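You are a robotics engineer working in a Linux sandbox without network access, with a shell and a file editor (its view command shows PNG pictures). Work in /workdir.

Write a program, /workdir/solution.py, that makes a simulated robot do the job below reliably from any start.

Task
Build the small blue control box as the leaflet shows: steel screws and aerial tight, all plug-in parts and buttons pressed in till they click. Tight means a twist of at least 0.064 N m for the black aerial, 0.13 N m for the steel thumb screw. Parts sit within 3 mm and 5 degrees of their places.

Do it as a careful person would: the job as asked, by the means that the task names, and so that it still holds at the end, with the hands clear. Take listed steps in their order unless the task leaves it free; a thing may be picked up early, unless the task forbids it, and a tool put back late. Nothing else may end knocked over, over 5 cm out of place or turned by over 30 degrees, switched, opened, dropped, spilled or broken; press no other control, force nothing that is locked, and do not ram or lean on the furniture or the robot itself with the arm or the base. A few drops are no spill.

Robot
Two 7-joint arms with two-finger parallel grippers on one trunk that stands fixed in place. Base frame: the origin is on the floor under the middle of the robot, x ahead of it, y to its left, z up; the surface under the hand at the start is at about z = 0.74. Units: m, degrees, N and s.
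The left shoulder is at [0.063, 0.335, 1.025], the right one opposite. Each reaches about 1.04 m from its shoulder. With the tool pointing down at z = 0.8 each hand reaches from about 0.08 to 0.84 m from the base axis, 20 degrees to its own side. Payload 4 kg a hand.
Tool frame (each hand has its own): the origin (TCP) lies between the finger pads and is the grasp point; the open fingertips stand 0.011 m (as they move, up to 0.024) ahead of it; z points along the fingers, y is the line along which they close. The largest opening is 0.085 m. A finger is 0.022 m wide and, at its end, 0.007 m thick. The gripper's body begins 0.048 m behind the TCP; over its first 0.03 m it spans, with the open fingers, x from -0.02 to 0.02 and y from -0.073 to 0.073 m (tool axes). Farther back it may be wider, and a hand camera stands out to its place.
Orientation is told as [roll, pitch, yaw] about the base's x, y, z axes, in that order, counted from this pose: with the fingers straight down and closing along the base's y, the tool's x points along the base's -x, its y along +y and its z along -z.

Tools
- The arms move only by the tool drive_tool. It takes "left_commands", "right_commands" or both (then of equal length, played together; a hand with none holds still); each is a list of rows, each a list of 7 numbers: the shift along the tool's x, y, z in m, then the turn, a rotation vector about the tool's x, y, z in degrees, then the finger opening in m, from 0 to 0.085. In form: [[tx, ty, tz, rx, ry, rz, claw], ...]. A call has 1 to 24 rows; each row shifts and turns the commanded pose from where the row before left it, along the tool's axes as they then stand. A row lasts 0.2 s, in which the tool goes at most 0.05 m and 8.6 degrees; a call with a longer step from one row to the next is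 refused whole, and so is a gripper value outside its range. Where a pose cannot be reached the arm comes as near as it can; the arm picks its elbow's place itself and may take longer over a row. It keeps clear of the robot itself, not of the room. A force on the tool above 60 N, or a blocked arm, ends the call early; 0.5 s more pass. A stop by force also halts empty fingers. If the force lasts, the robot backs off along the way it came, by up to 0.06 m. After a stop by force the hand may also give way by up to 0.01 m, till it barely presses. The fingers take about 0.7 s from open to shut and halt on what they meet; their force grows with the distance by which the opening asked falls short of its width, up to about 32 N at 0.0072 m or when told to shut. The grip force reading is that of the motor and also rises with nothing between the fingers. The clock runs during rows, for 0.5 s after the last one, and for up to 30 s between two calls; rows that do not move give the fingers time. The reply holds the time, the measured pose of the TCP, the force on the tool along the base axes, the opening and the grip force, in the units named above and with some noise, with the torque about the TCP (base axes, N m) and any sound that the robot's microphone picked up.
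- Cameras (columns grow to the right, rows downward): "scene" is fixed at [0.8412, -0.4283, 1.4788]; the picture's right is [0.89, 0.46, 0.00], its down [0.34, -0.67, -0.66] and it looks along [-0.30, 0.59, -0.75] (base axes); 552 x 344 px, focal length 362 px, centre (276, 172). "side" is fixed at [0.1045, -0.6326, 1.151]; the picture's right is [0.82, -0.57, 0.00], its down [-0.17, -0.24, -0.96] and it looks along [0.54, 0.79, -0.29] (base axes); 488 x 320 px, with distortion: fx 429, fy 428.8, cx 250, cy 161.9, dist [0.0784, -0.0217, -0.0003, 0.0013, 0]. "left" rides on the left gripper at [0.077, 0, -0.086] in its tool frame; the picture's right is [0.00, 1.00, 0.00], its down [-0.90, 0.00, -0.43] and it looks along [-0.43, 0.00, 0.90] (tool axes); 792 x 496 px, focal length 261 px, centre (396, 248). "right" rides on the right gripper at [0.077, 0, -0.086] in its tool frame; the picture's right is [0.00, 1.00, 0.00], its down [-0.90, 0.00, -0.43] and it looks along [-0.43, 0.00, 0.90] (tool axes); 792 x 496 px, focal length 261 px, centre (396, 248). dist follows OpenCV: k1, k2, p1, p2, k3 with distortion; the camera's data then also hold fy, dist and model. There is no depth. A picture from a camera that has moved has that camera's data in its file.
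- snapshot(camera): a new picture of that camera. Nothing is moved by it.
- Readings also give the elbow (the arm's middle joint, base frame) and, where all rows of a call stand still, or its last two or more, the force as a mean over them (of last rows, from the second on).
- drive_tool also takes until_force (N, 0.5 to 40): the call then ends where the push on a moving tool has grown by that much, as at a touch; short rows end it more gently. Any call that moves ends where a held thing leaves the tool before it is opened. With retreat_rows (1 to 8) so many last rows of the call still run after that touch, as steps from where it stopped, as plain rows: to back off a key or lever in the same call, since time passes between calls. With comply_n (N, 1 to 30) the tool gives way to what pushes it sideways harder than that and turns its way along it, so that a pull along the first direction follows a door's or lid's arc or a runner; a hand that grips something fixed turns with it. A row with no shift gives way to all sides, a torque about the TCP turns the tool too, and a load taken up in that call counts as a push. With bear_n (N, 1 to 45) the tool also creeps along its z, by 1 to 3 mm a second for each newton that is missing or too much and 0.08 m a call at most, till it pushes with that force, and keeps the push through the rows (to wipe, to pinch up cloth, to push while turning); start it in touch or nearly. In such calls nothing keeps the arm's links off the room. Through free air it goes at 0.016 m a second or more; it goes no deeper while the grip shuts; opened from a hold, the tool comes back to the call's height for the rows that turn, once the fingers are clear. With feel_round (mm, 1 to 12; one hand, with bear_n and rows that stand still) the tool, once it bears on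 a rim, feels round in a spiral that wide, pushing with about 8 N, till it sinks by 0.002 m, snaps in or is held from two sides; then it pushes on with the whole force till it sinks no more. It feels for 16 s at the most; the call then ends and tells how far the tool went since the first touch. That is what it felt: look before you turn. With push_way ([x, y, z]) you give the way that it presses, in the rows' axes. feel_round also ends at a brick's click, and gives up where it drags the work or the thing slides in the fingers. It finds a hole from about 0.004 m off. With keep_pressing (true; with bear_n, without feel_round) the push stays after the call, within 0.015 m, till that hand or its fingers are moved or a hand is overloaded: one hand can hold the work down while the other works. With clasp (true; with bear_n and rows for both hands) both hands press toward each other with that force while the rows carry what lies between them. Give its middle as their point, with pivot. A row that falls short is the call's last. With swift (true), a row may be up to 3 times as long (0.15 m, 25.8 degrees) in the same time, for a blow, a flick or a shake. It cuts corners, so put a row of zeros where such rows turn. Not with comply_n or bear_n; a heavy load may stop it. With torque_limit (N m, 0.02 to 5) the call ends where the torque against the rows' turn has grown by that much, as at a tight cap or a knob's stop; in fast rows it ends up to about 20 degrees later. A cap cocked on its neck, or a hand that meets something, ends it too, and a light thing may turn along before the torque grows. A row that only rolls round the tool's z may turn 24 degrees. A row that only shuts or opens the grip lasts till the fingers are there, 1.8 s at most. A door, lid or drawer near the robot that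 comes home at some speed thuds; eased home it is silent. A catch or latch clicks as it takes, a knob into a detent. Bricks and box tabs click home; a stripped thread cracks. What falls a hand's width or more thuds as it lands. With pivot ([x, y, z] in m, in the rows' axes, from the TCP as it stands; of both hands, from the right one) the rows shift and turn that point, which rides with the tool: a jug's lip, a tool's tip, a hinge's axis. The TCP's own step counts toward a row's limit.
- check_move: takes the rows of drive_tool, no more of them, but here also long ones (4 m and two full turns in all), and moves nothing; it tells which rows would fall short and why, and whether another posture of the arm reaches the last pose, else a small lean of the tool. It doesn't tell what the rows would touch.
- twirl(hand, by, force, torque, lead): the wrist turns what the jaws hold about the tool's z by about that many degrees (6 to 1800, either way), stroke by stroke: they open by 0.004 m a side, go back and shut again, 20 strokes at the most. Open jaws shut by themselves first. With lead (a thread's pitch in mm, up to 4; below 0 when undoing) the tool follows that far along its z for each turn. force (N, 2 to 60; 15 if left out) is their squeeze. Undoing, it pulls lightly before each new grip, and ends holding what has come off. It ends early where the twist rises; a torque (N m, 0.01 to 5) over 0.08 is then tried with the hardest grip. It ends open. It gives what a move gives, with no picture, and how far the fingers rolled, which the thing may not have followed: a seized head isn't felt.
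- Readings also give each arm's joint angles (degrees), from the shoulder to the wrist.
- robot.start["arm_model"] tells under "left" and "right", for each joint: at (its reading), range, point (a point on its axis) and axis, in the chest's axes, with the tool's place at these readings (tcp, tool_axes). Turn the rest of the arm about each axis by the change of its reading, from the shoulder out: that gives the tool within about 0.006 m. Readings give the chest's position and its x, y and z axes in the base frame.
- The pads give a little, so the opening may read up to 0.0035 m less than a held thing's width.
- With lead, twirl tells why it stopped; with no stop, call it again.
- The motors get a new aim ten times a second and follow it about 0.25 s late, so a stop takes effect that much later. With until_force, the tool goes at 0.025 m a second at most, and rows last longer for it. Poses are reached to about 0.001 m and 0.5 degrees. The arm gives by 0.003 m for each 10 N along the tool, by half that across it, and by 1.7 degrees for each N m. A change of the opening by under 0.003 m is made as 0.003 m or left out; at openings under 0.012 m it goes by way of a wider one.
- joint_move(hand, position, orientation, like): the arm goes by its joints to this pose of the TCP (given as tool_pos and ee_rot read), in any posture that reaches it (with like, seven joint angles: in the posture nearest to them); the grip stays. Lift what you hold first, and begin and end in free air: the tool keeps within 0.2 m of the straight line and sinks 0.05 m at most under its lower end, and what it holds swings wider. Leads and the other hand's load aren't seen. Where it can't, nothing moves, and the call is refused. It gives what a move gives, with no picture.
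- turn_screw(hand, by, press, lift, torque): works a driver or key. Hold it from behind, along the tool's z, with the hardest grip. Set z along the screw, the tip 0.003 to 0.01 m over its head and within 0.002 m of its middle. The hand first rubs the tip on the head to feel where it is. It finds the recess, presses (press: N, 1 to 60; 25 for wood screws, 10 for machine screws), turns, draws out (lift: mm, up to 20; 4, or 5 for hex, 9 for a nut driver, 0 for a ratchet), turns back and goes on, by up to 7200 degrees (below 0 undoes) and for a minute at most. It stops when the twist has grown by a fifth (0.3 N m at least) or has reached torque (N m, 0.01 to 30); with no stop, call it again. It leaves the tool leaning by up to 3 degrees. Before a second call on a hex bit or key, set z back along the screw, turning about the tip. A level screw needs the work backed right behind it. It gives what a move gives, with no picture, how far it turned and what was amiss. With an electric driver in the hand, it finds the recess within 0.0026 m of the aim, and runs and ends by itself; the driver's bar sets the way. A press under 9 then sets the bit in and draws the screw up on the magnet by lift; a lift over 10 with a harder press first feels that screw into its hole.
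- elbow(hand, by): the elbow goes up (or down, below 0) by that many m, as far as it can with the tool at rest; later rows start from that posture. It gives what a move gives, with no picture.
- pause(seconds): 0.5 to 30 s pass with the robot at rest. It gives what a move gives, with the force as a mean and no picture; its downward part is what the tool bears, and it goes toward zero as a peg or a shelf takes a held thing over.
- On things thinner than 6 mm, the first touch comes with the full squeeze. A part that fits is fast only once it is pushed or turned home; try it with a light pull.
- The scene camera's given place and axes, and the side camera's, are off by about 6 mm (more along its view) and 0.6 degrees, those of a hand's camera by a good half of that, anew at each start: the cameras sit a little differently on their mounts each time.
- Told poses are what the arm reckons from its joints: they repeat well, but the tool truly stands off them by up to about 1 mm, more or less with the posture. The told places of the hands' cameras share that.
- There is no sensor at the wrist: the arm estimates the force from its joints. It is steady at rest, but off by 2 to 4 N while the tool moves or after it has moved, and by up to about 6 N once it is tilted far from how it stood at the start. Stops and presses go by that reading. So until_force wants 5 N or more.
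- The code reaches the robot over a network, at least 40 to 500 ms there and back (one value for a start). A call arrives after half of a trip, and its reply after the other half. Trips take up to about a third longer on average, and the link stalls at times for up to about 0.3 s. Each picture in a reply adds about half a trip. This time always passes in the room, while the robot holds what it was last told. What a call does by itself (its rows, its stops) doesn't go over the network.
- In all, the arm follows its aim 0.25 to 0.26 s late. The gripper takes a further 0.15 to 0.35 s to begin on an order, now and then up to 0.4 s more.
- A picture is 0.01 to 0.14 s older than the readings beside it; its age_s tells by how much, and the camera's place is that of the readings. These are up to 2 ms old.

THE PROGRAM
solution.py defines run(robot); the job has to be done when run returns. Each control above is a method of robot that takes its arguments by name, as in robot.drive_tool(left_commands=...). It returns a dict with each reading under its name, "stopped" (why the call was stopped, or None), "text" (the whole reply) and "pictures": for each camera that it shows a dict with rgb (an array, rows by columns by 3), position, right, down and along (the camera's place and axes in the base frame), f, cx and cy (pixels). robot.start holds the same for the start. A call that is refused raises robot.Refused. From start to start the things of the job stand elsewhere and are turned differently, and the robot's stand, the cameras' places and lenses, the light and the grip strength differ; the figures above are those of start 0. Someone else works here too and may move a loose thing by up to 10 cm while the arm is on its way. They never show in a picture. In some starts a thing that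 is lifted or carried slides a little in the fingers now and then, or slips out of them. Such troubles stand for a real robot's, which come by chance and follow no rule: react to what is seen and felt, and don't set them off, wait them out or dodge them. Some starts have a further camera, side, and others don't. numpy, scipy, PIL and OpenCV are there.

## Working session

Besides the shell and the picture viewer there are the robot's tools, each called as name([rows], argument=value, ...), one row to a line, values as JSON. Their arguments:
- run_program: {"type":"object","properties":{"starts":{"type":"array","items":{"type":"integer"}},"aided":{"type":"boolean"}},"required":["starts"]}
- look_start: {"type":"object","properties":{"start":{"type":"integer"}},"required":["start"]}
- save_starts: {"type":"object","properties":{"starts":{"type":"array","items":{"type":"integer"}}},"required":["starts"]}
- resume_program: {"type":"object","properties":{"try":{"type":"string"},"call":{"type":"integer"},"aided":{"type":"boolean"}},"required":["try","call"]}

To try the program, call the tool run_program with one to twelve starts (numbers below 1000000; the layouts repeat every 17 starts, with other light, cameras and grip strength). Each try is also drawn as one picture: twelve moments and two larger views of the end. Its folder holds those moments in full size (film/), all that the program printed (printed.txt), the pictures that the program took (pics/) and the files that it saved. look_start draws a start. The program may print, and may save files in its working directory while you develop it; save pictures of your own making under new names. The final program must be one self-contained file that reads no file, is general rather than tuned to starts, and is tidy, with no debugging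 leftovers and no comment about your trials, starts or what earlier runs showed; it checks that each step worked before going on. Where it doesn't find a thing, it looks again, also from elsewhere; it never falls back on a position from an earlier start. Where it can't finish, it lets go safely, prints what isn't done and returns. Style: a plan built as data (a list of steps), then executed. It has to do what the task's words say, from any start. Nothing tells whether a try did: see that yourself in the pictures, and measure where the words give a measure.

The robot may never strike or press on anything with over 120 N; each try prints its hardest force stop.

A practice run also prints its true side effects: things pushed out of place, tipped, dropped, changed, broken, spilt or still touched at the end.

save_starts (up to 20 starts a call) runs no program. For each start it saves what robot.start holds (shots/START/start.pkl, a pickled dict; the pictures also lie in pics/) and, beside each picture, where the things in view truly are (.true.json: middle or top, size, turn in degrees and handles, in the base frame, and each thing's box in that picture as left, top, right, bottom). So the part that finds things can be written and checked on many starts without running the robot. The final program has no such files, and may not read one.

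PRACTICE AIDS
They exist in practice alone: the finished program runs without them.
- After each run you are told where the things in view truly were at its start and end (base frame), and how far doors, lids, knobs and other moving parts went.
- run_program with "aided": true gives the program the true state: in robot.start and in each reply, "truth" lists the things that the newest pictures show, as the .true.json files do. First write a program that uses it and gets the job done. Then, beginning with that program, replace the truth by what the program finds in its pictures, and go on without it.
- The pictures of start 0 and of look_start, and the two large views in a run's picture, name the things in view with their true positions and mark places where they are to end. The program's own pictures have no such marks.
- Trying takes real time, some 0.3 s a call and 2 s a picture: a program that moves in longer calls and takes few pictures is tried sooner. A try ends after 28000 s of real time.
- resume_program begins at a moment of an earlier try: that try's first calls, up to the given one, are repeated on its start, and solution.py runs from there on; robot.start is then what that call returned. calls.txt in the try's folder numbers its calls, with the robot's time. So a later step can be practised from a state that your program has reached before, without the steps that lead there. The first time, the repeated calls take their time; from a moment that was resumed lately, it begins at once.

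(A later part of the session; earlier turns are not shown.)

```bash
cd /workdir; cat src/a_base.py src/b_shapes.py src/c_hand.py
```

```text
"""Build the blue control box as its leaflet shows.

Lengths are millimetres and angles degrees; poses are 4 x 4 matrices in the base frame.
Things are found and measured by matching small solid models to the hand cameras' pictures.
"""
from contextlib import suppress
from dataclasses import dataclass, replace
from functools import lru_cache
from itertools import product
from operator import itemgetter

import cv2
import numpy as np
from scipy import ndimage
from scipy.spatial.transform import Rotation


class Trouble(Exception):
    """An action did not come out as it should."""


class Lost(Trouble):
    """A thing is no longer where it was taken to be."""


class NoWay(Trouble):
    """An arm cannot get to where it is needed."""


# ---------------------------------------------------------------- poses

TABLE = 740.0
X, Y, Z = np.eye(3)
DOWN = np.diag([-1.0, 1.0, -1.0, 1.0])


def shift(*offset):
    pose = np.eye(4)
    pose[:3, 3] = np.hstack(offset)
    return pose


def turn(axis, degrees=1.0):
    pose = np.eye(4)
    pose[:3, :3] = cv2.Rodrigues(np.radians(np.multiply(axis, float(degrees))))[0]
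    return pose


def twist(six):
    """The pose made by three shifts and a rotation vector."""
    return shift(six[:3]) @ turn(six[3:])


def raised(pose, height):
    return shift(0, 0, height) @ pose


def drawn_back(tool, length):
    """The tool moved upward, but not along the line on which its fingers close."""
    return shift(length * unit(Z - tool[2, 1] * tool[:3, 1])) @ tool


def inverse(pose):
    return np.linalg.inv(pose)


def place(pose, points):
    return points @ pose[:3, :3].T + pose[:3, 3]


def unit(vectors):
    return vectors / (np.linalg.norm(vectors, axis=-1, keepdims=True) + 1e-9)


def angle(a, b):
    return np.degrees(np.arccos(np.clip(unit(a) @ unit(b), -1, 1)))


def rotation(pose):
    return Rotation.from_matrix(pose[:3, :3]).as_rotvec(degrees=True)


def heading(pose):
    return np.degrees(np.arctan2(pose[1, 0], pose[0, 0]))


def distance(a, b):
    return np.linalg.norm(a[:3, 3] - b[:3, 3])


def hand_pose(x, y, z, yaw, lean=0.0):
    """Fingers down at this yaw, leaning about the line along which they close."""
    return shift(x, y, z) @ turn(Z, yaw) @ DOWN @ turn(Y, lean)


# ---------------------------------------------------------------- solid models

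def spread(low, high, pitch):
    count = max(1, round((high - low) / pitch))
    return low + (np.arange(count) + 0.5) * (high - low) / count


class Brick:
    """An upright block. Without height it is a flat mark; with a wall it is an open frame."""

    def __init__(self, x, y, bottom, top, length, width, colour, wall=0.0):
        self.low = np.array([x - length / 2, y - width / 2, bottom])
        self.high = np.array([x + length / 2, y + width / 2, top])
        self.colour, self.wall, self.flat = colour, wall, top == bottom
        self.blocks = [] if self.flat else [(self.low, self.high)]
        if wall:
            self.blocks = [block for side in wall * np.eye(3)[:2] for block in (
                (self.low, np.where(side, self.low + side, self.high)),
                (np.where(side, self.high - side, self.low), self.high))]

    def edges(self, pitch):
        inset = self.wall * (X + Y)
        frames = [(self.low, self.high)]
        if self.wall:
            frames.append((np.where(Z, self.high, self.low + inset), self.high - inset))
        for (low, high), axis in product(frames, range(3)):
            if high[axis] - low[axis] > 3:
                spans = [spread(low[k], high[k], pitch) if k == axis else sorted({low[k], high[k]}) for k in range(3)]
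                points = np.array(list(product(*spans)))
                yield points, np.tile(np.eye(3)[axis], (len(points), 1))

    def faces(self, pitch):
        for (low, high), axis, sign in product(self.blocks or [(self.low, self.high)], range(3), (-1, 1)):
            if np.delete(high - low, axis).min() > 1.9 and (sign > 0 or not self.flat):
                spans = [[high[k] if sign > 0 else low[k]] if k == axis else spread(low[k], high[k], pitch)
                         for k in range(3)]
                points = np.array(list(product(*spans)))
                yield points, np.tile(sign * np.eye(3)[axis], (len(points), 1))


class Drum:
    """An upright cylinder or cone. Without height it is a flat mark."""

    def __init__(self, x, y, bottom, top, radius, colour, top_radius=None):
        self.centre = np.array([x, y, 0.0])
        self.bottom, self.top, self.colour, self.flat = bottom, top, colour, top == bottom
        self.radius, self.top_radius = radius, top_radius or radius
        self.low = self.centre + [-radius, -radius, bottom]
        self.high = self.centre + [radius, radius, top]

    @staticmethod
    def spokes(radius, pitch, least):
        turns = np.linspace(0, 2 * np.pi, max(least, round(2 * np.pi * radius / pitch)), endpoint=False)
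        return np.column_stack([np.cos(turns), np.sin(turns), 0 * turns])

    def edges(self, pitch):
        for z, radius in {(self.bottom, self.radius), (self.top, self.top_radius)}:
            spokes = self.spokes(radius, pitch, 10)
            yield self.centre + z * Z + radius * spokes, np.cross(Z, spokes)

    def flanks(self, eye, pitch):
        """The two lines that bound the side as seen from the eye."""
        away = eye - self.centre
        taper = (self.top_radius - self.radius) / (self.top - self.bottom)
        half = np.arccos(np.clip((self.radius + taper * (eye[2] - self.bottom)) / np.hypot(*away[:2]), -1, 1))
        for side in np.arctan2(away[1], away[0]) + np.array([-half, half]):
            spoke = np.array([np.cos(side), np.sin(side), 0])
            line = Z + taper * spoke
            rises = spread(0, self.top - self.bottom, pitch)[:, None]
            yield self.centre + self.bottom * Z + self.radius * spoke + rises * line, np.tile(unit(line), (len(rises), 1))

    def faces(self, pitch):
        for z, radius, sign in [(self.top, self.top_radius, 1)] + [(self.bottom, self.radius, -1)] * (not self.flat):
            points = np.vstack([r * self.spokes(r, pitch, 3) for r in spread(0, radius, pitch)])
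            yield self.centre + z * Z + points, np.tile(sign * Z, (len(points), 1))
        if self.top - self.bottom > 1.9:
            for z in spread(self.bottom, self.top, pitch):
                radius = np.interp(z, [self.bottom, self.top], [self.radius, self.top_radius])
                spokes = self.spokes(radius, pitch, 6)
                yield self.centre + z * Z + radius * spokes, spokes


class Shape:
    """A rigid thing made of bricks and drums: its edges, its coloured skin, its bulk."""

    def __init__(self, pitch, *pieces, tops=()):
        self.pitch = pitch
        self.low = np.min([piece.low for piece in pieces], 0)
        self.high = np.max([piece.high for piece in pieces], 0)
        self.middle = (self.low + self.high) / 2
        self.size = np.linalg.norm(self.high - self.middle)
        self.drums = [piece for piece in pieces if isinstance(piece, Drum) and not piece.flat]
        self.blocks = np.array([block for piece in pieces for block in getattr(piece, 'blocks', [])]).reshape(-1, 2, 3)
        self.rods = np.array([(*d.centre[:2], d.bottom, d.top, d.radius, d.top_radius) for d in self.drums]).reshape(-1, 6)
        points, tangents = map(np.vstack, zip(*[edge for piece in pieces for edge in piece.edges(pitch)]))
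        outside = self.gap_to(points) > -0.1
        self.edge_points, self.tangents = points[outside], tangents[outside]
        skin = []
        for index, piece in enumerate(pieces):
            for points, normals in piece.faces(1.25 * pitch):
                bare = self.gap_to(points + 0.1 * normals) > 0
                for mark in [later for later in pieces[index + 1:] if later.flat]:
                    bare &= np.any((points < mark.low - 0.1) | (points > mark.high + 0.1), 1)
                skin += [(point, normal, piece.colour) for point, normal in zip(points[bare], normals[bare])]
        self.skin, self.normals, self.colours = map(np.array, zip(*skin))
        self.tops = tops or [pieces[0].colour]
        self.round = not len(self.blocks)

    def gap_to(self, points):
        """Distance of each point from the bulk; below zero inside it."""
        points = points[:, None]
        beyond = np.maximum(self.blocks[:, 0] - points, points - self.blocks[:, 1])
        x, y, bottom, top, radius, top_radius = self.rods.T
        z = points[..., 2]
        radii = radius + (top_radius - radius) * np.clip((z - bottom) / (top - bottom), 0, 1)
        around = np.stack([np.hypot(points[..., 0] - x, points[..., 1] - y) - radii, np.maximum(bottom - z, z - top)], -1)
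        return np.hstack([np.linalg.norm(np.maximum(d, 0), axis=-1) + np.minimum(d.max(-1), 0)
                          for d in (beyond, around)]).min(1)

    def hides(self, points, eye, skin=0.15):
        """Which points the bulk hides from the eye; a skin below zero swells the bulk."""
        rays = (eye - points)[:, None] + 1e-7
        points = points[:, None]
        near = (self.blocks[:, 0] + skin - points) / rays
        far = (self.blocks[:, 1] - skin - points) / rays
        hidden = np.any(np.maximum(np.minimum(near, far).max(-1), 0) < np.minimum(np.maximum(near, far).min(-1), 1), 1)
        offset = points[..., :2] - self.rods[:, :2]
        a, b = np.sum(rays[..., :2] ** 2, -1), np.sum(offset * rays[..., :2], -1)
        root = np.sqrt(np.maximum(b * b - a * (np.sum(offset ** 2, -1) - (self.rods[:, 4:].min(1) - skin) ** 2), 0))
        near = (self.rods[:, 2] + skin - points[..., 2]) / rays[..., 2]
        far = (self.rods[:, 3] - skin - points[..., 2]) / rays[..., 2]
        enter = np.maximum(np.maximum((-b - root) / a, np.minimum(near, far)), 0)
        leave = np.minimum(np.minimum((-b + root) / a, np.maximum(near, far)), 1)
        return hidden | np.any(enter < leave, 1)

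    def outline(self, eye):
        """Points and directions of the edges seen from the eye."""
        lines = [(self.edge_points, self.tangents)]
        lines += [flank for drum in self.drums if drum.top - drum.bottom > 3 for flank in drum.flanks(eye, self.pitch)]
        points, tangents = map(np.vstack, zip(*lines))
        seen = ~self.hides(points, eye)
        return points[seen], tangents[seen]


def button(colour):
    return Shape(3, Drum(0, 0, 0, 15, 11, colour), Drum(0, 0, 0, 0, 5.5, 'any'))


CORNERS = [(69, 44), (-69, -44)]
PINS = [(-35, -29), (-35, 29), (35, -29)]
STEMS = {'green': (-32, -28), 'white': (12, -28), 'black': (56, -28)}
MARKER = ['1101', '0110', '1000', '0101']

BOX = Shape(8, Brick(0, 0, 0, 44, 160, 110, 'blue', wall=3), Brick(0, 0, 3, 6, 156, 106, 'blue'),
            Brick(-52, 6, 6, 13, 28.6, 56.6, 'black', wall=2.5),
            *[Drum(x, y, 6, 44, 7.4, 'blue') for x, y in CORNERS],
            *[Drum(x, y, 44, 44, 4.7, 'any') for x, y in CORNERS],
            *[Drum(16 + x, y - 4, 6, 12, 4.2, 'blue') for x, y in PINS + [(35, 29)]],
            *[Drum(16 + x, y - 4, 12, 19, 2, 'any') for x, y in PINS])
BOARD = Shape(4, Brick(0, 0, 0, 1.6, 82, 70, 'varnish'), Brick(-3, -2, 1.6, 19.6, 16, 20, 'steel'),
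              Brick(25, -8, 1.6, 11, 22.6, 28.6, 'black', wall=2), Brick(25, -8, 1.6, 1.6, 18, 24, 'black'),
              Brick(-3, 25, 1.6, 11, 38, 12.7, 'white', wall=2), Brick(-3, 25, 1.6, 1.6, 34, 8, 'any'),
              *[Drum(x, y, 1.6, 1.6, 2.6, 'any') for x, y in PINS])
LID = Shape(6, Brick(0, 0, 6, 10, 160, 110, 'blue'), Brick(0, 0, 0, 6, 120, 102, 'blue'),
            Drum(-4, 18, 10, 24, 19, 'yellow'), Drum(-4, 18, 24, 31, 4.8, 'red'),
            *[Drum(x, y, 10, 14, 13, 'white') for x, y in STEMS.values()],
            *[Drum(x, y, 14, 21, 4.8, colour) for colour, (x, y) in STEMS.items()],
            Brick(37, 16, 10, 15, 32.6, 32.6, 'blue', wall=2.5),
            Drum(-60, 36, 10, 12.5, 7, 'any'), Drum(-60, 36, 12.5, 20, 2, 'any'),
            *[Drum(x, y, 10, 10, 2.9, 'any') for x, y in CORNERS])
RELAY = Shape(3, Brick(0, 0, 0, 26, 16, 22, 'orange'))
CARD = Shape(3, Brick(0, 0, 0, 27, 32, 6, 'purple'), Brick(0, 0, 11, 22, 22, 6.8, 'any'))
BATTERY = Shape(4, Brick(0, 0, 0, 28, 22, 50, 'yellow'), Brick(0, 0, 5.5, 28.2, 22.4, 15.2, 'black'))
SCREW = Shape(2.5, Drum(0, 0, 0, 9, 2.5, 'steel'), Drum(0, 0, 9, 14, 5.5, 'steel'), Drum(0, 0, 14, 25, 9, 'steel'))
TILE = Shape(3, Brick(0, 0, 0, 15, 26, 26, 'white'), Brick(0, 0, 15, 15, 20, 20, 'any'),
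             *[Brick(column * 10 / 3 - 5, 5 - row * 10 / 3, 15, 15, 2.9, 2.9, 'white' if cell == '1' else 'black')
               for row, cells in enumerate(MARKER) for column, cell in enumerate(cells)], tops=['white', 'black'])
MUSHROOM = Shape(4, Drum(0, 0, 0, 15.7, 10.5, 'red'), Drum(0, 0, 15.7, 23.7, 19, 'red'), Drum(0, 0, 0, 0, 5.3, 'any'))
AERIAL = Shape(3, Drum(0, 0, 0, 14, 7.5, 'black'), Drum(0, 0, 14, 72, 6.6, 'black', top_radius=4.2),
               Drum(0, 0, 75, 75, 3, 'any'))
HOLDER = Shape(8, Brick(0, 0, 0, 14, 150, 72, 'grey'), Drum(-55, 22, 14, 14, 3, 'any'), Drum(0, 22, 14, 14, 3, 'any'))
REST = Shape(4, Brick(-25, 0, 0, 12, 8, 70, 'grey'), Brick(25, 0, 0, 12, 8, 70, 'grey'),
             Brick(0, 0, 0, 3.5, 42, 12, 'grey'))

OPEN = 85.0
WRIST = Shape(14, Drum(0, 0, -350, -130, 47, 'any'), Drum(0, 0, -130, -76, 40, 'any'),
              Brick(65, 0, -115, -72, 70, 50, 'any'), Brick(10, 0, -200, -115, 140, 90, 'any'))


def fingertip(gap):
    """How far the fingertips stand ahead of the grasp point."""
    return np.sqrt(57.15 ** 2 - (gap / 2 - 5.5) ** 2) - 33.04


@lru_cache(maxsize=None)
def fingers(gap):
    tip, pad, knuckle = fingertip(gap), gap / 2, 63 + 11 * np.sqrt(gap / OPEN)
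    flare = np.interp([0.12, 0.5], [0, 1], [pad + 32, knuckle])
    links = [(tip, tip - 18, pad, pad + 7, 22), (tip - 18, tip - 39, pad, pad + 13.5, 22),
             (tip - 39, -48, min(pad, 26), pad + 15, 40), (tip - 44, tip - 56, pad, flare[0], 26),
             (tip - 56, tip - 72, pad, flare[1], 26), (tip - 72, -97, 30, knuckle, 26)]
    pieces = [Brick(0, side * (inner + outer) / 2, back, front, breadth, outer - inner, 'any')
              for side in (-1, 1) for front, back, inner, outer, breadth in links]
    return Shape(7, *pieces, Brick(0, 0, -78, -48, 40, 90, 'any'))


@dataclass(eq=False)
class Body:
    """A shape somewhere in the room."""
    shape: Shape
    pose: np.ndarray = None

    @property
    def middle(self):
        return place(self.pose, self.shape.middle)

    @property
    def points(self):
        return place(self.pose, np.vstack([self.shape.edge_points, self.shape.skin]))

    def nudged(self, step):
        """The body after a twist about its middle."""
        return Body(self.shape, shift(self.middle) @ twist(step) @ shift(-self.middle) @ self.pose)

    def gap_to(self, points):
        return self.shape.gap_to(place(inverse(self.pose), points))

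    def hides(self, points, eye):
        back = inverse(self.pose)
        return self.shape.hides(place(back, points), place(back, eye), skin=-1.0)
```

```bash
cd /workdir; cat src/d_view.py src/e_fit.py
```

```text
# ---------------------------------------------------------------- pictures

MOUNT = shift(76.8, 0, -86.2) @ turn(Y, -25.5) @ turn(Z, 90)
MAT = np.array([0.435, 0.55, 0.5])

# Once the mat is brought to its own colour: hue; saturation and value facing up; the same facing sideways.
COLOURS = {
    'mat': [(110, 180), (0.1, 0.4), (0.15, 0.9), (0.1, 0.4), (0.15, 0.9)],
    'blue': [(205, 250), (0.22, 1), (0.05, 9), (0.25, 1), (0.05, 9)],
    'yellow': [(41, 72), (0.3, 1), (0.4, 9), (0.3, 1), (0.15, 9)],
    'orange': [(17, 40), (0.3, 1), (0.4, 9), (0.3, 1), (0.15, 9)],
    'red': [(-25, 16), (0.3, 1), (0.3, 9), (0.3, 1), (0.1, 9)],
    'purple': [(255, 320), (0.18, 1), (0.2, 9), (0.1, 1), (0.05, 9)],
    'green': [(95, 143), (0.17, 1), (0.15, 9), (0.2, 1), (0.1, 9)],
    'varnish': [(95, 147), (0.08, 1), (0.15, 9), (0.2, 1), (0.1, 9)],
    'white': [(-30, 330), (0, 0.17), (0.68, 9), (0, 0.22), (0.25, 9)],
    'steel': [(-30, 330), (0, 0.13), (0.48, 9), (0, 0.36), (0.12, 9)],
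    'grey': [(-30, 330), (0, 0.11), (0.33, 0.85), (0, 0.14), (0.15, 0.7)],
    'black': [(-30, 330), (0, 0.15), (0, 0.58), (0, 0.45), (0, 0.33)],
}

# Edges of one open finger in the tool frame, each from end to end with the finger on its right.
FINGER_EDGES = np.array([
    [9.91, -50.48, 9.04, 9.62, -44.33, 9.14], [4.9, -42.57, 11.22, -9.93, -42.83, 11.51],
    [-11.29, -42.71, 8.51, -11.05, -42.54, -21.92], [11.94, -70.38, -65.65, 11.73, -73.79, -40.51],
    [17.03, -28.98, -67.53, 16.96, -38.54, -56.32], [16.47, -30.26, -47.83, 16.67, -20.65, -59.07],
    [-12.24, -62.28, -38.41, -12.44, -60.37, -54.21], [6.66, -69.07, -33.67, 6.8, -63.3, -31.79],
    [9.17, -19.63, -47.79, 10.17, -11.55, -48.33], [8.65, -12.7, -47.27, 10.3, -6.33, -48.63],
    [6.64, -56.01, -19.46, 6.89, -55.76, -9.13]]).reshape(-1, 2, 3)


def sample(image, pixels):
    pixels = pixels.astype(np.float32)
    return cv2.remap(image, pixels[..., 0], pixels[..., 1], cv2.INTER_CUBIC, borderMode=cv2.BORDER_REPLICATE)


class Camera:
    """A pinhole at a pose."""

    def __init__(self, picture, pose):
        self.pose = pose
        self.focal = picture['f']
        self.centre = np.array([picture['cx'], picture['cy']]) - 0.5
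        self.frame = np.array(picture['rgb'].shape[1::-1])

    @property
    def eye(self):
        return self.pose[:3, 3]

    def project(self, points):
        ahead = (points - self.eye) @ self.pose[:3, :3]
        return self.centre + self.focal * ahead[..., :2] / np.maximum(ahead[..., 2:], 1)

    def ground(self, points):
        """The spots of the table that lie behind the points."""
        return self.eye + (points - self.eye) * (self.eye[2] - TABLE) / (self.eye[2] - points[..., 2:])

    def across(self, points, tangents):
        """Pixels of edge points, the edges' normals there, and how far a millimetre's shift moves each edge."""
        pixels = self.project(points)
        along = unit(self.project(points + 0.1 * tangents) - pixels)
        normals = np.column_stack([along[:, 1], -along[:, 0]])
        rates = np.column_stack([np.sum((self.project(points + 0.1 * axis) - pixels) * normals, 1) for axis in (X, Y, Z)])
        return pixels, normals, 10 * rates


def nearest_edges(image, pixels, normals, reach, rising=False):
    """How far along each normal the likeliest edge lies, and its contrast."""
    steps = np.arange(-np.ceil(reach) - 1, np.ceil(reach) + 1.1, 0.5)
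    lines = pixels[:, None] + normals[:, None] * steps[:, None]
    aside = (normals[:, ::-1] * [-1, 1])[:, None]
    profile = sum(sample(image, lines + k * aside) for k in (-1, 0, 1)) / 3
    slope = profile[:, 2:] - profile[:, :-2]
    slope = slope.mean(2) if rising else np.linalg.norm(slope, axis=2)
    before, here, after = slope[:, :-2], slope[:, 1:-1], slope[:, 2:]
    peaks = np.maximum(here, 0) * (here >= before) * (here > after)
    best = np.arange(len(pixels)), np.argmax(np.sqrt(peaks) * np.exp(-(steps[2:-2] / reach) ** 2), 1)
    nudge = (before - after)[best] / (before + after - 2 * here - 1e-9)[best] / 4
    return steps[2:-2][best[1]] + nudge.clip(-0.25, 0.25), peaks[best] / (profile[:, 2:-2][best].max(1) + 0.2)


def levers(points, rates):
    """How far each edge moves in its picture for each of the six parts of a twist."""
    return np.hstack([rates, np.radians(np.cross(points, rates))])


def settle(rows, offsets, weights, reach, slack, moved):
    """The small step that best lays the edges on those found, at a cost for leaving the first guess."""
    rows = rows * slack
    step = np.zeros(len(slack))
    for scale in reach * np.array([1, 0.5, 0.3, 0.25, 0.25]):
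        weighted = rows.T * weights / (1 + ((offsets - rows @ step) / scale) ** 2)
        step = np.linalg.solve(weighted @ rows + np.eye(len(slack)), weighted @ offsets - moved / (slack + 1e-9))
    return step * slack


def calibrate(picture):
    """Where a hand's camera sits in the tool frame, from its picture of the open fingers."""
    image = cv2.GaussianBlur(picture['rgb'].max(2).astype(np.float32) / 255, (0, 0), 0.5)
    edges = np.vstack([FINGER_EDGES, FINGER_EDGES[:, ::-1] * [1, -1, 1]])
    tangents = np.repeat(edges[:, 1] - edges[:, 0], 10, 0)
    points = np.repeat(edges[:, 0], 10, 0) + tangents * np.tile(np.linspace(0, 1, 10), len(edges))[:, None]
    points, tangents = place(inverse(MOUNT), points), unit(tangents) @ MOUNT[:3, :3]
    camera = Camera(picture, np.eye(4))
    _, normals, _ = camera.across(points, tangents)
    guesses = np.array(list(product(*[np.arange(-8, 8.1, 0.8)] * 2, np.arange(-12, 12.1, 1.5))))
    pixels = camera.project(points + guesses[:, None])
    slopes = np.gradient(cv2.GaussianBlur(np.log(image + 0.04), (0, 0), 2))[::-1]
    rises = sum(sample(slope, pixels) * normal for slope, normal in zip(slopes, normals.T))
    moved = np.r_[guesses[rises.clip(-0.08, 0.12).mean(1).argmax()], 0, 0, 0]
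    for reach in (8, 5, 3, 2, 2, 2):
        now = place(twist(moved), points)
        pixels, normals, rates = camera.across(now, tangents)
        offsets, contrasts = nearest_edges(np.dstack([image] * 2), pixels, normals, reach, rising=True)
        weights = 10.0 * (contrasts > 0.06) * (pixels[:, 1] < camera.frame[1] - 4)
        moved += settle(levers(now, rates), offsets, weights, reach * 0.7, np.array([3, 3, 5, 0.4, 0.4, 0.4]), moved)
    return MOUNT @ inverse(twist(moved)) @ shift(0, 0, -1.1)


class View(Camera):
    """A hand camera's picture, balanced on the mat's colour and sorted into colour classes."""

    def __init__(self, picture, pose, hand):
        super().__init__(picture, pose)
        self.hand = hand
        self.clear = np.pad(np.ones(self.frame[::-1] - 6, np.uint8), 3)
        for block in hand.shape.blocks:
            corners = place(hand.pose, np.array(list(product(*(block + [[-1], [1]]).T))))
            cv2.fillConvexPoly(self.clear, cv2.convexHull(self.project(corners).astype(np.int32)), 0)
        rgb = cv2.GaussianBlur(picture['rgb'].astype(np.float32), (0, 0), 0.6)
        spots = np.array(list(product(range(280, 800, 8), range(-300, 400, 8), [TABLE])))
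        colours = self.look_up(rgb, spots[self.open_to(spots)])
        greenish = colours[(colours.argmax(1) == 1) & (colours[:, 1] > 50)]
        self.image = rgb * (MAT / (np.median(greenish, 0) if len(greenish) > 20 else 255 * MAT)).astype(np.float32)
        hue, saturation, value = cv2.split(cv2.cvtColor(self.image, cv2.COLOR_RGB2HSV))
        hue = (hue + 30) % 360 - 30
        saturation *= value / (value + 0.03)
        self.classes = np.zeros(hue.shape, np.int32)
        for index, (ranges, side) in enumerate(product(COLOURS.values(), ([0, 1, 2], [0, 3, 4]))):
            member = np.ones(hue.shape, bool)
            for plane, (low, high) in zip((hue, saturation, value), np.take(ranges, side, 0)):
                member &= (plane >= low) & (plane <= high)
            self.classes |= member.astype(np.int32) << index

    def look_up(self, plane, points):
        pixels = np.clip(self.project(points) + 0.5, 0, self.frame - 1).astype(int)
        return plane[pixels[..., 1], pixels[..., 0]]

    def open_to(self, points):
        """Whether far points fall in the picture and beside the fingers."""
        return self.look_up(self.clear, points) > 0

    def sees(self, points, others=()):
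        pixels = self.project(points)
        seen = np.all((pixels > 4) & (pixels < self.frame - 5), 1)
        for body in [self.hand, *others]:
            seen[seen] = ~body.hides(points[seen], self.eye)
        return seen

    def shows(self, points, flags):
        """Whether the pixel of each point is in one of the flagged colour classes."""
        return self.look_up(self.classes, points) & flags > 0

    def edges(self, body, others, reach):
        """The body's edge points in sight, their rates, and the offsets and weights of the edges near them."""
        points, tangents = body.shape.outline(place(inverse(body.pose), self.eye))
        points, tangents = place(body.pose, points), tangents @ body.pose[:3, :3].T
        seen = self.sees(points, others)
        if not seen.any():
            return np.zeros((0, 3)), np.zeros((0, 3)), np.zeros(0), np.zeros(0)
        pixels, normals, rates = self.across(points[seen], tangents[seen])
        offsets, contrasts = nearest_edges(self.image, pixels, normals, reach)
        return points[seen], rates, offsets, np.clip((contrasts - 0.025) / 0.08, 0, 1)

    def skin(self, body, others):
        """The body's skin in sight: its points, how squarely they face the camera, and their colour flags."""
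        shape = body.shape
        points, normals = place(body.pose, shape.skin), shape.normals @ body.pose[:3, :3].T
        facing = np.sum(normals * unit(self.eye - points), 1)
        seen = facing > 0.1
        seen[seen] = ~shape.hides(shape.skin[seen], place(inverse(body.pose), self.eye)) & self.sees(points[seen], others)
        flags = colour_flags(shape.colours[seen])
        return points[seen], facing[seen], flags * (normals[seen, 2] > 0.3) + 2 * flags * (normals[seen, 2] < 0.8)

    def colours(self, body, others):
        """For the body's coloured skin in sight: how squarely it faces the camera, and whether its colour is right."""
        points, facing, flags = self.skin(body, others)
        return facing[flags > 0], self.shows(points, flags)[flags > 0]

    def strange(self, bodies):
        """The colour classes of the pixels that neither the mat nor one of the bodies accounts for."""
        expected = np.zeros_like(self.classes)
        for body in bodies:
            points, _, flags = self.skin(body, [other for other in in_the_way(body, [self], bodies) if other is not body])
            radius = int(1.5 + self.focal * body.shape.pitch / np.linalg.norm(body.middle - self.eye))
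            for (u, v), flag in zip(self.project(points).round().astype(int), flags):
                expected[max(v - radius, 0):v + radius + 1, max(u - radius, 0):u + radius + 1] |= flag or colour_flags('grey')
        sideways = 2 * colour_flags(list(COLOURS)).sum() * (self.classes & colour_flags('mat') > 0)
        return np.where(self.classes & expected, 0, self.classes & ~sideways) * self.clear


def colour_flags(colours):
    """The flag of each colour facing up; the next higher flag stands for it facing sideways."""
    return (np.asarray(colours)[..., None] == list(COLOURS)) @ 4 ** np.arange(len(COLOURS))


# ---------------------------------------------------------------- finding things

LEVEL = np.array([10, 10, 0, 0, 0, 15.0])
LOOSE = np.array([10, 10, 6, 10, 10, 15.0])
first = itemgetter(0)


def in_the_way(body, views, others):
    """Those of the others that stand near the lines of sight to the body."""
    lines = np.vstack([np.linspace(body.middle, view.eye, 12) for view in views])
    return [other for other in others
            if np.linalg.norm(lines - other.middle, axis=1).min() < other.shape.size + body.shape.size]


def fit(body, views, others=(), slack=LEVEL, reaches=(6, 4, 2.5, 2, 1.5)):
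    """The body moved so that its edges lie on those in the views."""
    others = in_the_way(body, views, others)
    moved = np.zeros(6)
    for reach in reaches:
        points, rates, offsets, weights = map(np.concatenate, zip(*[view.edges(body, others, reach) for view in views]))
        step = settle(levers(points - body.middle, rates), offsets, 2 * weights, reach, slack, moved)
        body = body.nudged(step)
        moved += step
    return body


def compare(body, views, others):
    """How well each edge point is met, and each skin point's weight and match. A view may be off by a little."""
    others = in_the_way(body, views, others)
    edges, colours = [], []
    for view in views:
        own = fit(body, [view], others, np.array([0.4, 0.4, 0.4, 0, 0, 0]), (3,))
        _, _, offsets, weights = view.edges(own, others, 2)
        edges.append(weights * np.exp(-(offsets / 1.1) ** 2))
        colours.append(view.colours(own, others))
    return np.concatenate(edges), *np.hstack(colours)


def likeness(body, views, others=(), leniency=0.0):
    """From 0 to 1, how well the views show the body's edges and colours."""
    edges, facing, right = compare(body, views, others)
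    return edges.sum() / (len(edges) + 3) * (leniency + (1 - leniency) * (facing @ right) / (facing.sum() + 1))


def evidence(body, views, others):
    """What speaks for the body less what speaks against it, so that a hidden body gains nothing."""
    edges, facing, right = compare(body, views, others)
    return (np.mean(edges - 0.25) * len(edges) / len(body.shape.edge_points)
            + 2 * facing @ (right - 0.7) / len(body.shape.skin)) / len(views) if len(edges) else 0.0


CELL = 4
GRID = np.stack(np.meshgrid(np.arange(200, 1000, CELL), np.arange(-480, 640, CELL), [TABLE], indexing='ij'), -1)[:, :, 0]


def cells_of(points):
    cells = np.clip(np.round((points[..., :2] - GRID[0, 0, :2]) / CELL), 0, np.array(GRID.shape[:2]) - 1).astype(int)
    return cells[..., 0], cells[..., 1]


def on_grid(plane, points):
    return plane[cells_of(points)]


def footprint(bodies):
    """The cells of the grid that the bodies cover."""
    cells = np.zeros(GRID.shape[:2], np.uint8)
    for body in bodies:
        outline = np.round((body.points - GRID[0, 0]) / CELL)[:, 1::-1].astype(np.int32)
        cv2.fillConvexPoly(cells, cv2.convexHull(outline), 1)
    return cells > 0


def best_views(body, views, others):
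    """The three nearest views that show most of the body."""
    points = body.points[::7]
    others = in_the_way(body, views, others)
    merits = [view.sees(points, others).mean() ** 3 / np.linalg.norm(view.eye - body.middle) for view in views]
    return [views[k] for k in np.argsort(merits)[::-1][:3] if merits[k] > 0.1 * max(merits)]


def say(view, points, table):
    """How much the view counts for each point: nothing if hidden, little if it is not seen against the table."""
    return view.open_to(points) * np.where(on_grid(table, view.ground(points)), 1, 0.05)


def likely_spots(body, views, cells, table):
    """Where in these cells a patch of the body's colour and size stands out at the height of its top."""
    points = GRID + (body.points[:, 2].max() - TABLE) * Z
    hits, looks = np.zeros((2, *GRID.shape[:2]))
    for view in views:
        weights = say(view, points, table)
        hits += weights * view.shows(points, colour_flags(body.shape.tops).sum())
        looks += weights
    share = cells * (hits / (looks + 0.3)) ** 2
    width = np.sqrt(np.prod(np.ptp(body.points[:, :2], axis=0))) / CELL
    contrast = ndimage.gaussian_filter(share, width / 4) - ndimage.gaussian_filter(share, width)
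    peaks = (contrast == ndimage.maximum_filter(contrast, int(width) + 2)) & (contrast > max(0.01, 0.1 * contrast.max()))
    return GRID[peaks][np.argsort(-contrast[peaks])[:10]]


def align(body, views):
    """The body shifted and turned on the table so that its colours fall best on those in the views."""
    shape = body.shape
    picks = np.flatnonzero(shape.colours != 'any')
    picks = picks[::1 + len(picks) // 250]
    upright = shape.round and body.pose[2, 2] > 0.99
    for pitch, yaws in [(shape.size / 6, range(0, 360, 15)), (shape.size / 20, range(-12, 13, 4))]:
        offsets = pitch * np.array(list(product(range(-3, 4), range(-3, 4), [0])))
        poses = [body.nudged(np.r_[0, 0, 0, yaw * Z]).pose for yaw in ([0] if upright else yaws)]
        scores = np.zeros((len(poses), len(offsets)))
        for (index, pose), view in product(enumerate(poses), views):
            points, normals = place(pose, shape.skin[picks]), shape.normals[picks] @ pose[:3, :3].T
            facing = np.sum(normals * unit(view.eye - points), 1)
            front = facing > 0
            flags = colour_flags(shape.colours[picks[front]]) << (normals[front, 2] < 0.7)
            scores[index] += (view.shows(points[front] + offsets[:, None], flags) - 0.5) @ facing[front]
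        index, offset = np.unravel_index(scores.argmax(), scores.shape)
        body = Body(shape, shift(offsets[offset]) @ poses[index])
    return body


def best_of(bodies, views, others, slack=LEVEL, reaches=(6, 4, 2.5, 2, 1.5), leniency=0.0):
    """The likeness and the fitted body of whichever first guess comes out best."""
    fits = [fit(body, views, others, slack, reaches) for body in bodies]
    return max([(likeness(body, views, others, leniency), body) for body in fits], key=first)


def quarter_turns(body):
    spin = shift(body.shape.middle)
    return [Body(body.shape, body.pose @ spin @ turn(Z, yaw) @ inverse(spin))
            for yaw in ([0] if body.shape.round else range(0, 360, 90))]


def search(shape, stances, views, others, table):
    """The likeness and body of the best match; a stance is a pose, its slack and the cells where it may be."""
    best, chosen = (0.0, None), []
    for pose, slack, cells in stances:
        body = Body(shape, pose)
        for spot in likely_spots(body, views, cells, table):
            guess = Body(shape, shift(*(spot - body.middle)[:2], 0) @ body.pose)
            near = best_views(guess, views, others)
            if near:
                match = best_of([align(guess, near)] + [guess] * shape.round, near, others, slack, (9, 6, 4, 2.5, 2))
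                if match[0] > best[0] and all(other.gap_to(match[1].middle[None]) > 0 for other in others):
                    best, chosen = match, [near, others, slack]
    return best_of(quarter_turns(best[1]), *chosen) if chosen else best
```

```bash
cd /workdir; cat src/e_tumble.py src/f_room.py src/g_parts.py src/k_kin.py src/l_arm.py
```

```text
# ---------------------------------------------------------------- finding what has fallen

CUBE_TURNS = Rotation.create_group('O')
HALF_TURNS = Rotation.from_rotvec(np.pi * np.array([0 * X, X, Y, Z]))


def sightings(shape, planes, cells, table):
    """Points over these cells where the views agree on the shape's colour, the strongest first."""
    voxels = GRID[cells] + np.arange(2, 76, CELL)[:, None, None] * Z
    hits, looks = np.zeros((2, *voxels.shape[:2]))
    for view, plane in planes.items():
        weights = say(view, voxels, table)
        hits += weights * (view.look_up(plane, voxels) & colour_flags(shape.tops).sum() > 0)
        looks += weights
    share = np.zeros((len(voxels), *cells.shape))
    share[:, cells] = (hits / (looks + 0.7)) ** 3
    density = ndimage.gaussian_filter(share, 1.2)
    peaks = (density == ndimage.maximum_filter(density, 9)) & (density > 0.03 * density.max())
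    return voxels[peaks[:, cells]][np.argsort(-density[:, cells][peaks[:, cells]])]


def bodies_at(shape, middles, attitudes):
    poses = np.tile(np.eye(4), (len(attitudes), 1, 1))
    poses[:, :3, :3], poses[:, :3, 3] = attitudes.as_matrix(), middles - attitudes.apply(shape.middle)
    return [Body(shape, pose) for pose in poses]


def tumble(shape, spot, planes):
    """Bodies near the spot, flat on each face or askew, that have been shaken into the patches of their colours."""
    chance = np.random.default_rng(0)
    picks = chance.permutation(np.flatnonzero(shape.colours != 'any'))[:90]
    flags = 3 * colour_flags(shape.colours[picks])

    def rate(middles, attitudes):
        matrices = attitudes.as_matrix().transpose(0, 2, 1)
        points, normals = middles[:, None] + (shape.skin[picks] - shape.middle) @ matrices, shape.normals[picks] @ matrices
        merits = -3 * (TABLE - 1 - points[..., 2]).clip(0).sum(1)
        for view, plane in planes.items():
            facing = np.einsum('nij,nj->ni', normals, unit(view.eye - middles)).clip(0)
            merits += np.sum(facing * (2 * view.shows(points, flags) - 2 + (view.look_up(plane, points) & flags > 0)), 1)
        return merits

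    def shake(attitudes, axes, count):
        anchors = chance.choice(shape.skin[np.isin(shape.colours, shape.tops)], len(attitudes))
        middles = spot - attitudes.apply(anchors - shape.middle) * chance.random((len(attitudes), 1))
        merits = rate(middles, attitudes)
        for keep, step in zip(count * np.array([16, 12, 8, 6, 4, 2, 1]), [1, 0.7, 0.5, 0.35, 0.25, 0.15, 0.1]):
            parents = np.repeat(np.argsort(-merits)[:keep], 16)
            noise = step * chance.normal(size=(len(parents), 6)) * (np.arange(len(parents)) % 16 > 0)[:, None]
            middles = middles[parents] + 0.2 * shape.size * noise[:, :3]
            attitudes = Rotation.from_rotvec(0.25 * noise[:, 3:] * axes) * attitudes[parents]
            merits = rate(middles, attitudes)
            best = merits.reshape(keep, 16).argmax(1) + 16 * np.arange(keep)
            middles, attitudes, merits = middles[best], attitudes[best], merits[best]
        return bodies_at(shape, middles, attitudes)

    yaws = Rotation.from_rotvec(chance.uniform(0, 2 * np.pi, (400, 1)) * Z)
    faces = Rotation.from_rotvec([0 * X, 180 * X, 90 * X, 90 * Y], degrees=True)
    return sum((shake(yaws * face, Z, 2) for face in faces), shake(Rotation.random(2000, chance), X + Y + Z, 7))


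def levelled(body):
    """The body turned so that its axis that was nearest to vertical is so."""
    steepest = np.abs(body.pose[2, :3]).argmax()
    axis = body.pose[:3, steepest] * np.sign(body.pose[2, steepest])
    return body.nudged(np.r_[0, 0, 0, unit(np.cross(axis, Z)) * angle(axis, Z)])


def unrolled(body):
    """A round body turned about its axis so that its y axis is level."""
    roll = np.degrees(np.arctan2(body.pose[2, 1], body.pose[2, 0]))
    return Body(body.shape, body.pose @ turn(Z, roll * body.shape.round))


def turned(body, turns):
    return bodies_at(body.shape, body.middle, Rotation.from_matrix(body.pose[:3, :3]) * turns)


def best_attitude(guesses, views, others, axis):
    """The evidence and the fitted body of the best guess, whichever way up; in doubt it keeps nearest to the axis."""
    def best(bodies, slack=LOOSE):
        fits = [unrolled(fit(body, views, others, slack, (6, 4, 3, 2.5, 2, 1.5))) for body in bodies]
        return max([(evidence(body, views, others) + 0.008 * body.pose[:3, 2] @ axis, body) for body in fits], key=first)

    _, body = best(guesses)
    _, body = best(turned(body, CUBE_TURNS))
    score, body = best(turned(body, HALF_TURNS))
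    level_score, level = best([levelled(body)], LEVEL + np.r_[Z, 0, 0, 0])
    body = level if level_score > score - 0.04 and angle(level.pose[:3, 2], body.pose[:3, 2]) < 7 else body
    above = body.points[:, 2].min() - TABLE
    return score, Body(body.shape, raised(body.pose, -above if above < 2 else 0))


class Room:
    """What stays where it is: the wall on the left, the leaflets that lean back, other kit beyond the tape."""

    WALL_BEHIND_MAT = 45
    OVER_TAPE = 50
    LEAFLET_SLOPE = np.tan(np.radians(30))
    FLOOR = colour_flags(['mat', 'yellow']).sum()

    def __init__(self, views, bodies):
        self.mat = np.any([view.open_to(GRID) & view.shows(GRID, self.FLOOR) for view in views], 0)
        patches, _ = ndimage.label(ndimage.grey_opening(self.mat, size=3))
        table = (patches == np.bincount(patches[patches > 0]).argmax()) | footprint(bodies)
        self.beyond = ndimage.grey_opening(~table, size=21)
        edge = np.median([row[inside, 1].max() for row, inside in zip(GRID, ~self.beyond) if inside.any()])
        self.wall = edge + self.WALL_BEHIND_MAT
        leaflets = self.beyond & (GRID[..., 0] > 700) & (GRID[..., 1] < edge - 10)
        self.to_leaflet = CELL * ndimage.distance_transform_edt(~leaflets)
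        tape = np.any([view.open_to(GRID) & view.shows(GRID, colour_flags('yellow')) for view in views], 0).sum(0)
        border = GRID[0, tape.argmax(), 1] - self.OVER_TAPE if CELL * tape.max() > 120 else -np.inf
        self.ours = ~self.beyond & (GRID[..., 1] > border)
        self.clutter = np.zeros((0, 3))

    def note_clutter(self, views, bodies):
        """Keep the points over the table where every view shows something other than the mat or the bodies."""
        voxels = GRID + np.arange(0, 80, 6)[:, None, None, None] * Z
        seen, empty = np.zeros((2, *voxels.shape[:3]), bool)
        for view in views:
            known = (view.classes & self.FLOOR > 0).astype(np.uint8)
            for body in bodies:
                cv2.fillConvexPoly(known, cv2.convexHull(view.project(body.points).astype(np.int32)), 1)
            known = cv2.dilate(known, np.ones((5, 5), np.uint8))
            in_sight = view.open_to(voxels)
            seen |= in_sight
            empty |= in_sight & ((view.look_up(known, voxels) > 0) | on_grid(self.beyond, view.ground(voxels)))
        self.clutter = voxels[ndimage.binary_opening(seen & ~empty, np.ones((1, 2, 2)))]

    def gap_to(self, points):
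        feet = points - (points[:, 2:] - TABLE) * self.LEAFLET_SLOPE * X
        return np.minimum(self.wall - points[:, 1], 0.85 * on_grid(self.to_leaflet, feet) - 6)


# ---------------------------------------------------------------- the kit

def turns(axis, *angles):
    return tuple(turn(axis, degrees) for degrees in angles)


ANY_YAW = turns(Z, *range(0, 360, 15))
UPRIGHT = np.eye(4)
AS_DRAWN, ALONG, ACROSS, ENDWISE = turns(Z, 0), turns(Z, 0, 180), turns(Z, 90, 270), turns(X, 90, 270)
TOPPLED = turns(X, 90, 270) + turns(Y, 90, 270)


@dataclass(eq=False)
class Grip:
    """The fingers close over the width, turned one of these ways, on faces that extend so far from the centre.

    When they come straight down, their tips go past the centre by the depth.
    """
    centre: tuple
    extent: tuple
    depth: float
    width: float
    ways: tuple = ANY_YAW


@dataclass
class Seat:
    """A part's place on its host. Above it, the part stops at `rim` if it misses and at `meets` if it enters."""
    host: str
    at: tuple
    rim: float
    meets: float = 0.0
    ways: tuple = ANY_YAW


@dataclass(eq=False)
class Thing(Body):
    """A perch is another thing that it may stand on, and the height there. `last` is where it was known to be."""
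    name: str = ''
    grips: list = ()
    seat: Seat = None
    perch: tuple = ()
    last: np.ndarray = None
    fallen: bool = False
    clicked: bool = False
    fitted: bool = False


def block_grips(shape):
    return [Grip(shape.middle, shape.high - shape.middle, 0.5, (shape.high - shape.low)[axis], ways)
            for axis, ways in [(1, ALONG), (0, ACROSS), (2, ENDWISE)]]


def new_kit():
    """All things by name, the large ones first."""
    walls = [Grip((0, y, 35), 9 * Z, 9, 3, ALONG) for y in (-53.5, 53.5)]
    walls += [Grip((x, 0, 35), 9 * Z, 9, 3, ACROSS) for x in (-78.5, 78.5)]
    heat_sink = [Grip((-3, -2, 14), (4, 4, 5.6), 1.5, width, ways) for width, ways in [(20, ALONG), (16, ACROSS)]]
    battery_ends = [Grip((0, y, 14), (11, 5, 14), 0.5, 22, ACROSS) for y in (-18, 18)]
    card_sides = [Grip(CARD.middle, (16, 3, 13.5), -0.5, width, ways) for width, ways in [(32, ACROSS), (6, ALONG)]]
    kit = {
        'box': Thing(BOX, grips=walls),
        'lid': Thing(LID, grips=[Grip((-4, 18, 17), 7 * Z, 5, 38)], seat=Seat('box', (0, 0, 38), 6, ways=AS_DRAWN)),
        'holder': Thing(HOLDER),
        'board': Thing(BOARD, grips=heat_sink, seat=Seat('box', (16, -4, 12), 7, ways=AS_DRAWN), perch=('rest', 12)),
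        'rest': Thing(REST),
        'battery': Thing(BATTERY, grips=block_grips(BATTERY) + battery_ends, seat=Seat('box', (-52, 6, 6), 7, 5.5, ALONG)),
        'relay': Thing(RELAY, grips=block_grips(RELAY), seat=Seat('board', (25, -8, 5), 6, 2, ALONG)),
        'mushroom': Thing(MUSHROOM, grips=[Grip((0, 0, 19.7), 4 * Z, 5.7, 38), Grip((0, 0, 7), 7 * Z, 3, 21)],
                          seat=Seat('lid', (-4, 18, 24), 7, 1)),
        'card': Thing(CARD, grips=card_sides + block_grips(CARD)[2:], seat=Seat('board', (-3, 25, 4), 7, 5, ALONG),
                      perch=('holder', 6)),
        'aerial': Thing(AERIAL, grips=[Grip((0, 0, 10), 8 * Z, 2, 15)], seat=Seat('lid', (-60, 36, 13), 7, 3),
                        perch=('holder', 14)),
        'tile': Thing(TILE, grips=block_grips(TILE), seat=Seat('lid', (37, 16, 10), 5, 2, AS_DRAWN)),
    }
    for colour, (x, y) in STEMS.items():
        grips = [Grip((0, 0, 7.5), 7.5 * Z, 3.5, 22), Grip((0, 0, 7.5), (7, 7, 0), 5, 15, ENDWISE)]
        kit[colour + ' button'] = Thing(button(colour), grips=grips, seat=Seat('lid', (x, y, 14), 7, 1))
    for name, (x, y) in zip(('first screw', 'second screw'), CORNERS):
        kit[name] = Thing(SCREW, grips=[Grip((0, 0, 19.5), 5.5 * Z, 2.5, 18)], seat=Seat('lid', (x, y, 0), 10, 4.5))
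    return {name: replace(thing, name=name) for name, thing in kit.items()}

# ---------------------------------------------------------------- arms

class Chain:
    """Kinematics of one arm, for many postures at a time."""

    def __init__(self, start, side):
        model = start['arm_model'][side]
        chest = shift(1000 * np.array(start['chest position']))
        chest[:3, :3] = np.transpose(start['chest axes'])
        tool = shift(1000 * np.array(model['tcp']))
        tool[:3, :3] = Rotation.from_matrix(np.transpose(model['tool_axes'])).as_matrix()
        self.tool = chest @ tool
        self.zero = np.array(model['at'])
        self.limits = np.array(model['range'])
        self.points = place(chest, 1000 * np.array(model['point']))
        self.axes = unit(np.array(model['axis'])) @ chest[:3, :3].T
        self.shoulder = self.points[1]
        self.hand_length = np.linalg.norm(self.tool[:3, 3] - self.points[5])
        self.reach = np.linalg.norm(np.diff(self.points[[1, 3, 5]], axis=0), axis=1).sum()

    def forward(self, postures):
        """Tool poses, joint places and joint axes."""
        frame = np.tile(np.eye(4), (len(postures), 1, 1))
        points, axes = [], []
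        for change, point, axis in zip(np.radians(postures - self.zero).T, self.points, self.axes):
            points.append(frame[:, :3, :3] @ point + frame[:, :3, 3])
            axes.append(frame[:, :3, :3] @ axis)
            cross = np.cross(np.eye(3), axis)
            spin = np.sin(change)[:, None, None] * cross + (1 - np.cos(change))[:, None, None] * (cross @ cross)
            step = np.tile(np.eye(4), (len(postures), 1, 1))
            step[:, :3, :3] += spin
            step[:, :3, 3] = -spin @ point
            frame = frame @ step
        return frame @ self.tool, np.stack(points, 1), np.stack(axes, 1)

    def solve(self, poses, swivel=0.0):
        """Elbow-up postures for the poses, and which of them keep well within the joints' ranges."""
        poses = np.asarray(poses)
        wrist = poses[:, :3, 3] - self.hand_length * poses[:, :3, 2] - self.shoulder
        q = np.tile([0.0, 45.0, swivel, 70.0, 0.0, 65.0, 0.0], (len(poses), 1))
        q[:, 0] = np.degrees(np.arctan2(wrist[:, 1], wrist[:, 0])) * self.axes[0, 2]
        now, _, axes = self.forward(q)
        q[:, 6] = np.degrees(np.arctan2(np.sum(np.cross(now[:, :3, 0], poses[:, :3, 0]) * axes[:, 6], 1),
                                        np.sum(now[:, :3, 0] * poses[:, :3, 0], 1)))
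        free = [0, 1, 3, 4, 5, 6]
        for _ in range(16):
            now, points, axes = self.forward(q)
            spin = Rotation.from_matrix(poses[:, :3, :3] @ now[:, :3, :3].transpose(0, 2, 1)).as_rotvec()
            error = np.hstack([(poses - now)[:, :3, 3] / 1000, spin])
            solved = np.abs(error).max(1) < 3e-4
            if solved.all():
                break
            rates = np.concatenate([np.cross(axes, now[:, None, :3, 3] - points) / 1000, axes], 2)[:, free]
            step = np.linalg.solve(rates @ rates.transpose(0, 2, 1) + 1e-5 * np.eye(6), rates @ error[..., None])
            step = np.degrees(step[..., 0])
            q[:, free] += step * np.minimum(1, 20 / (np.abs(step).max(1, keepdims=True) + 1e-9))
            q[:, 3] = np.maximum(q[:, 3], self.limits[3, 0])
        q[:, 6] = (q[:, 6] + 180) % 360 - 180
        margin = np.array([5, 5, 5, 14, 5, 5, 7])
        return q, solved & np.all((q > self.limits[:, 0] + margin) & (q < self.limits[:, 1] - margin), 1)



class Arm:
    """One arm with its hand and camera. It keeps track of the pose it was sent to and of what it holds."""

    def __init__(self, robot, side):
        self.robot, self.side, self.reply = robot, side, robot.start
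        self.chain = Chain(robot.start, side)
        self.mount = calibrate(robot.start['pictures'][side])
        self.goal, self.opening = self.pose, OPEN
        self.held, self.load, self.width, self.clicked = None, None, 0.0, False

    def reading(self, name):
        return np.array(self.reply[f'{self.side}_{name}'])

    @property
    def pose(self):
        pose = shift(1000 * self.reading('tool_pos'))
        pose[:3, :3] = Rotation.from_euler('xyz', self.reading('ee_rot'), degrees=True).as_matrix()
        return pose @ DOWN

    @property
    def gap(self):
        return 1000 * self.reading('finger_gap')

    def call(self, control, **arguments):
        try:
            self.reply = getattr(self.robot, control)(**arguments)
        except self.robot.Refused as refusal:
            raise NoWay(f'the {self.side} arm refused a move: {refusal}') from None
        if self.reply['stopped'] or 'out of reach' in self.reply['text']:
            self.goal = self.pose
        text = self.reply['text']
        self.clicked |= any(line.startswith('heard') and ('snap' in line or 'click' in line) for line in text.splitlines())
        if self.held and (not self.grips(self.width) or 'left the tool' in text):
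            self.take_loss()
        return text

    def grips(self, width):
        return width - min(4, width / 2) < self.gap < width + 2.5

    def take_loss(self):
        """The load has slid. It is gone, unless the fingers have caught it by a thinner part."""
        thing, self.held = self.held, None
        self.call('pause', seconds=1.5)
        if self.gap > 1.5:
            self.held, self.width = thing, float(self.gap)
            raise Trouble(f'the {thing.name} slid far in the fingers')
        body = Body(thing.shape, self.pose @ self.load)
        thing.pose, thing.last, thing.fallen = None, raised(body.pose, TABLE - body.points[:, 2].min()), True
        raise Lost(f'the {thing.name} slipped out of the fingers')

    def rows(self, rows, **options):
        commands = [[*map(float, row), self.opening / 1000] for row in rows]
        return self.call('drive_tool', **{self.side + '_commands': commands}, **options)

    def drive(self, goal, pace=30.0, rest=0, **options):
        """Go straight to the goal, so many millimetres a row, and stand for some rows. Tells whether it got there."""
        change = inverse(self.goal) @ goal
        spin = rotation(change)
        count = int(np.clip(np.ceil(max(distance(self.goal, goal) / pace, np.linalg.norm(spin) / 6)), 1, 24 - rest))
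        rows = [np.r_[change[:3, 3] @ turn(spin, k / count)[:3, :3] / 1000, spin] / count for k in range(count)]
        self.goal = goal
        self.rows(rows + [np.zeros(6)] * rest, **options)
        return self.goal is goal

    def rise(self, height):
        self.drive(raised(self.goal, height), pace=15)

    def lower(self, goal, pace, force):
        """Go down to the goal or to a touch that is felt twice. Tells the height that is left."""
        left = np.inf
        while not self.drive(goal, pace, until_force=force):
            before, left = left, self.pose[2, 3] - goal[2, 3]
            if before - left < 1.5:
                return left
        return 0.0

    def swing(self, goal, posture):
        """Go to the goal by the joints."""
        orientation = Rotation.from_matrix((goal @ DOWN)[:3, :3]).as_euler('xyz', degrees=True)
        self.goal = goal
        try:
            self.call('joint_move', hand=self.side, position=(goal[:3, 3] / 1000).tolist(),
                      orientation=orientation.tolist(), like=posture.tolist())
        finally:
            if distance(self.pose, goal) > 10:
                self.goal = self.pose
        if self.goal is not goal:
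            raise Trouble(f'the {self.side} arm was stopped on its way')

    def set_opening(self, opening):
        self.opening = min(opening, OPEN)
        self.rows([np.zeros(6)])

    def press(self, force, **options):
        """Bear down with this force."""
        self.rows([np.zeros(6)] * 5, bear_n=force, push_way=(-Z @ self.goal[:3, :3]).tolist(), **options)
        self.goal = self.pose

    def twirl(self, degrees, torque):
        """Turn what is between the fingers clockwise. Tells whether the twist rose to the torque."""
        text = self.call('twirl', hand=self.side, by=degrees, force=15, torque=torque, lead=0.3)
        self.goal, self.opening = self.pose, float(self.gap)
        if self.gap < 5:
            raise Lost('there is nothing between the fingers to turn')
        return 'rose to the torque' in text

    def look(self):
        self.call('pause', seconds=0.5)
        picture = self.robot.snapshot(camera=self.side)['pictures'][self.side]
        tool = shift(self.pose[:3, 3])
        axes = Rotation.from_matrix(np.transpose([picture['right'], picture['down'], picture['along']]))
        tool[:3, :3] = axes.as_matrix() @ MOUNT[:3, :3].T
        gap = self.width if self.held else self.gap
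        return View(picture, tool @ self.mount, Body(fingers(round(float(gap))), tool))
```

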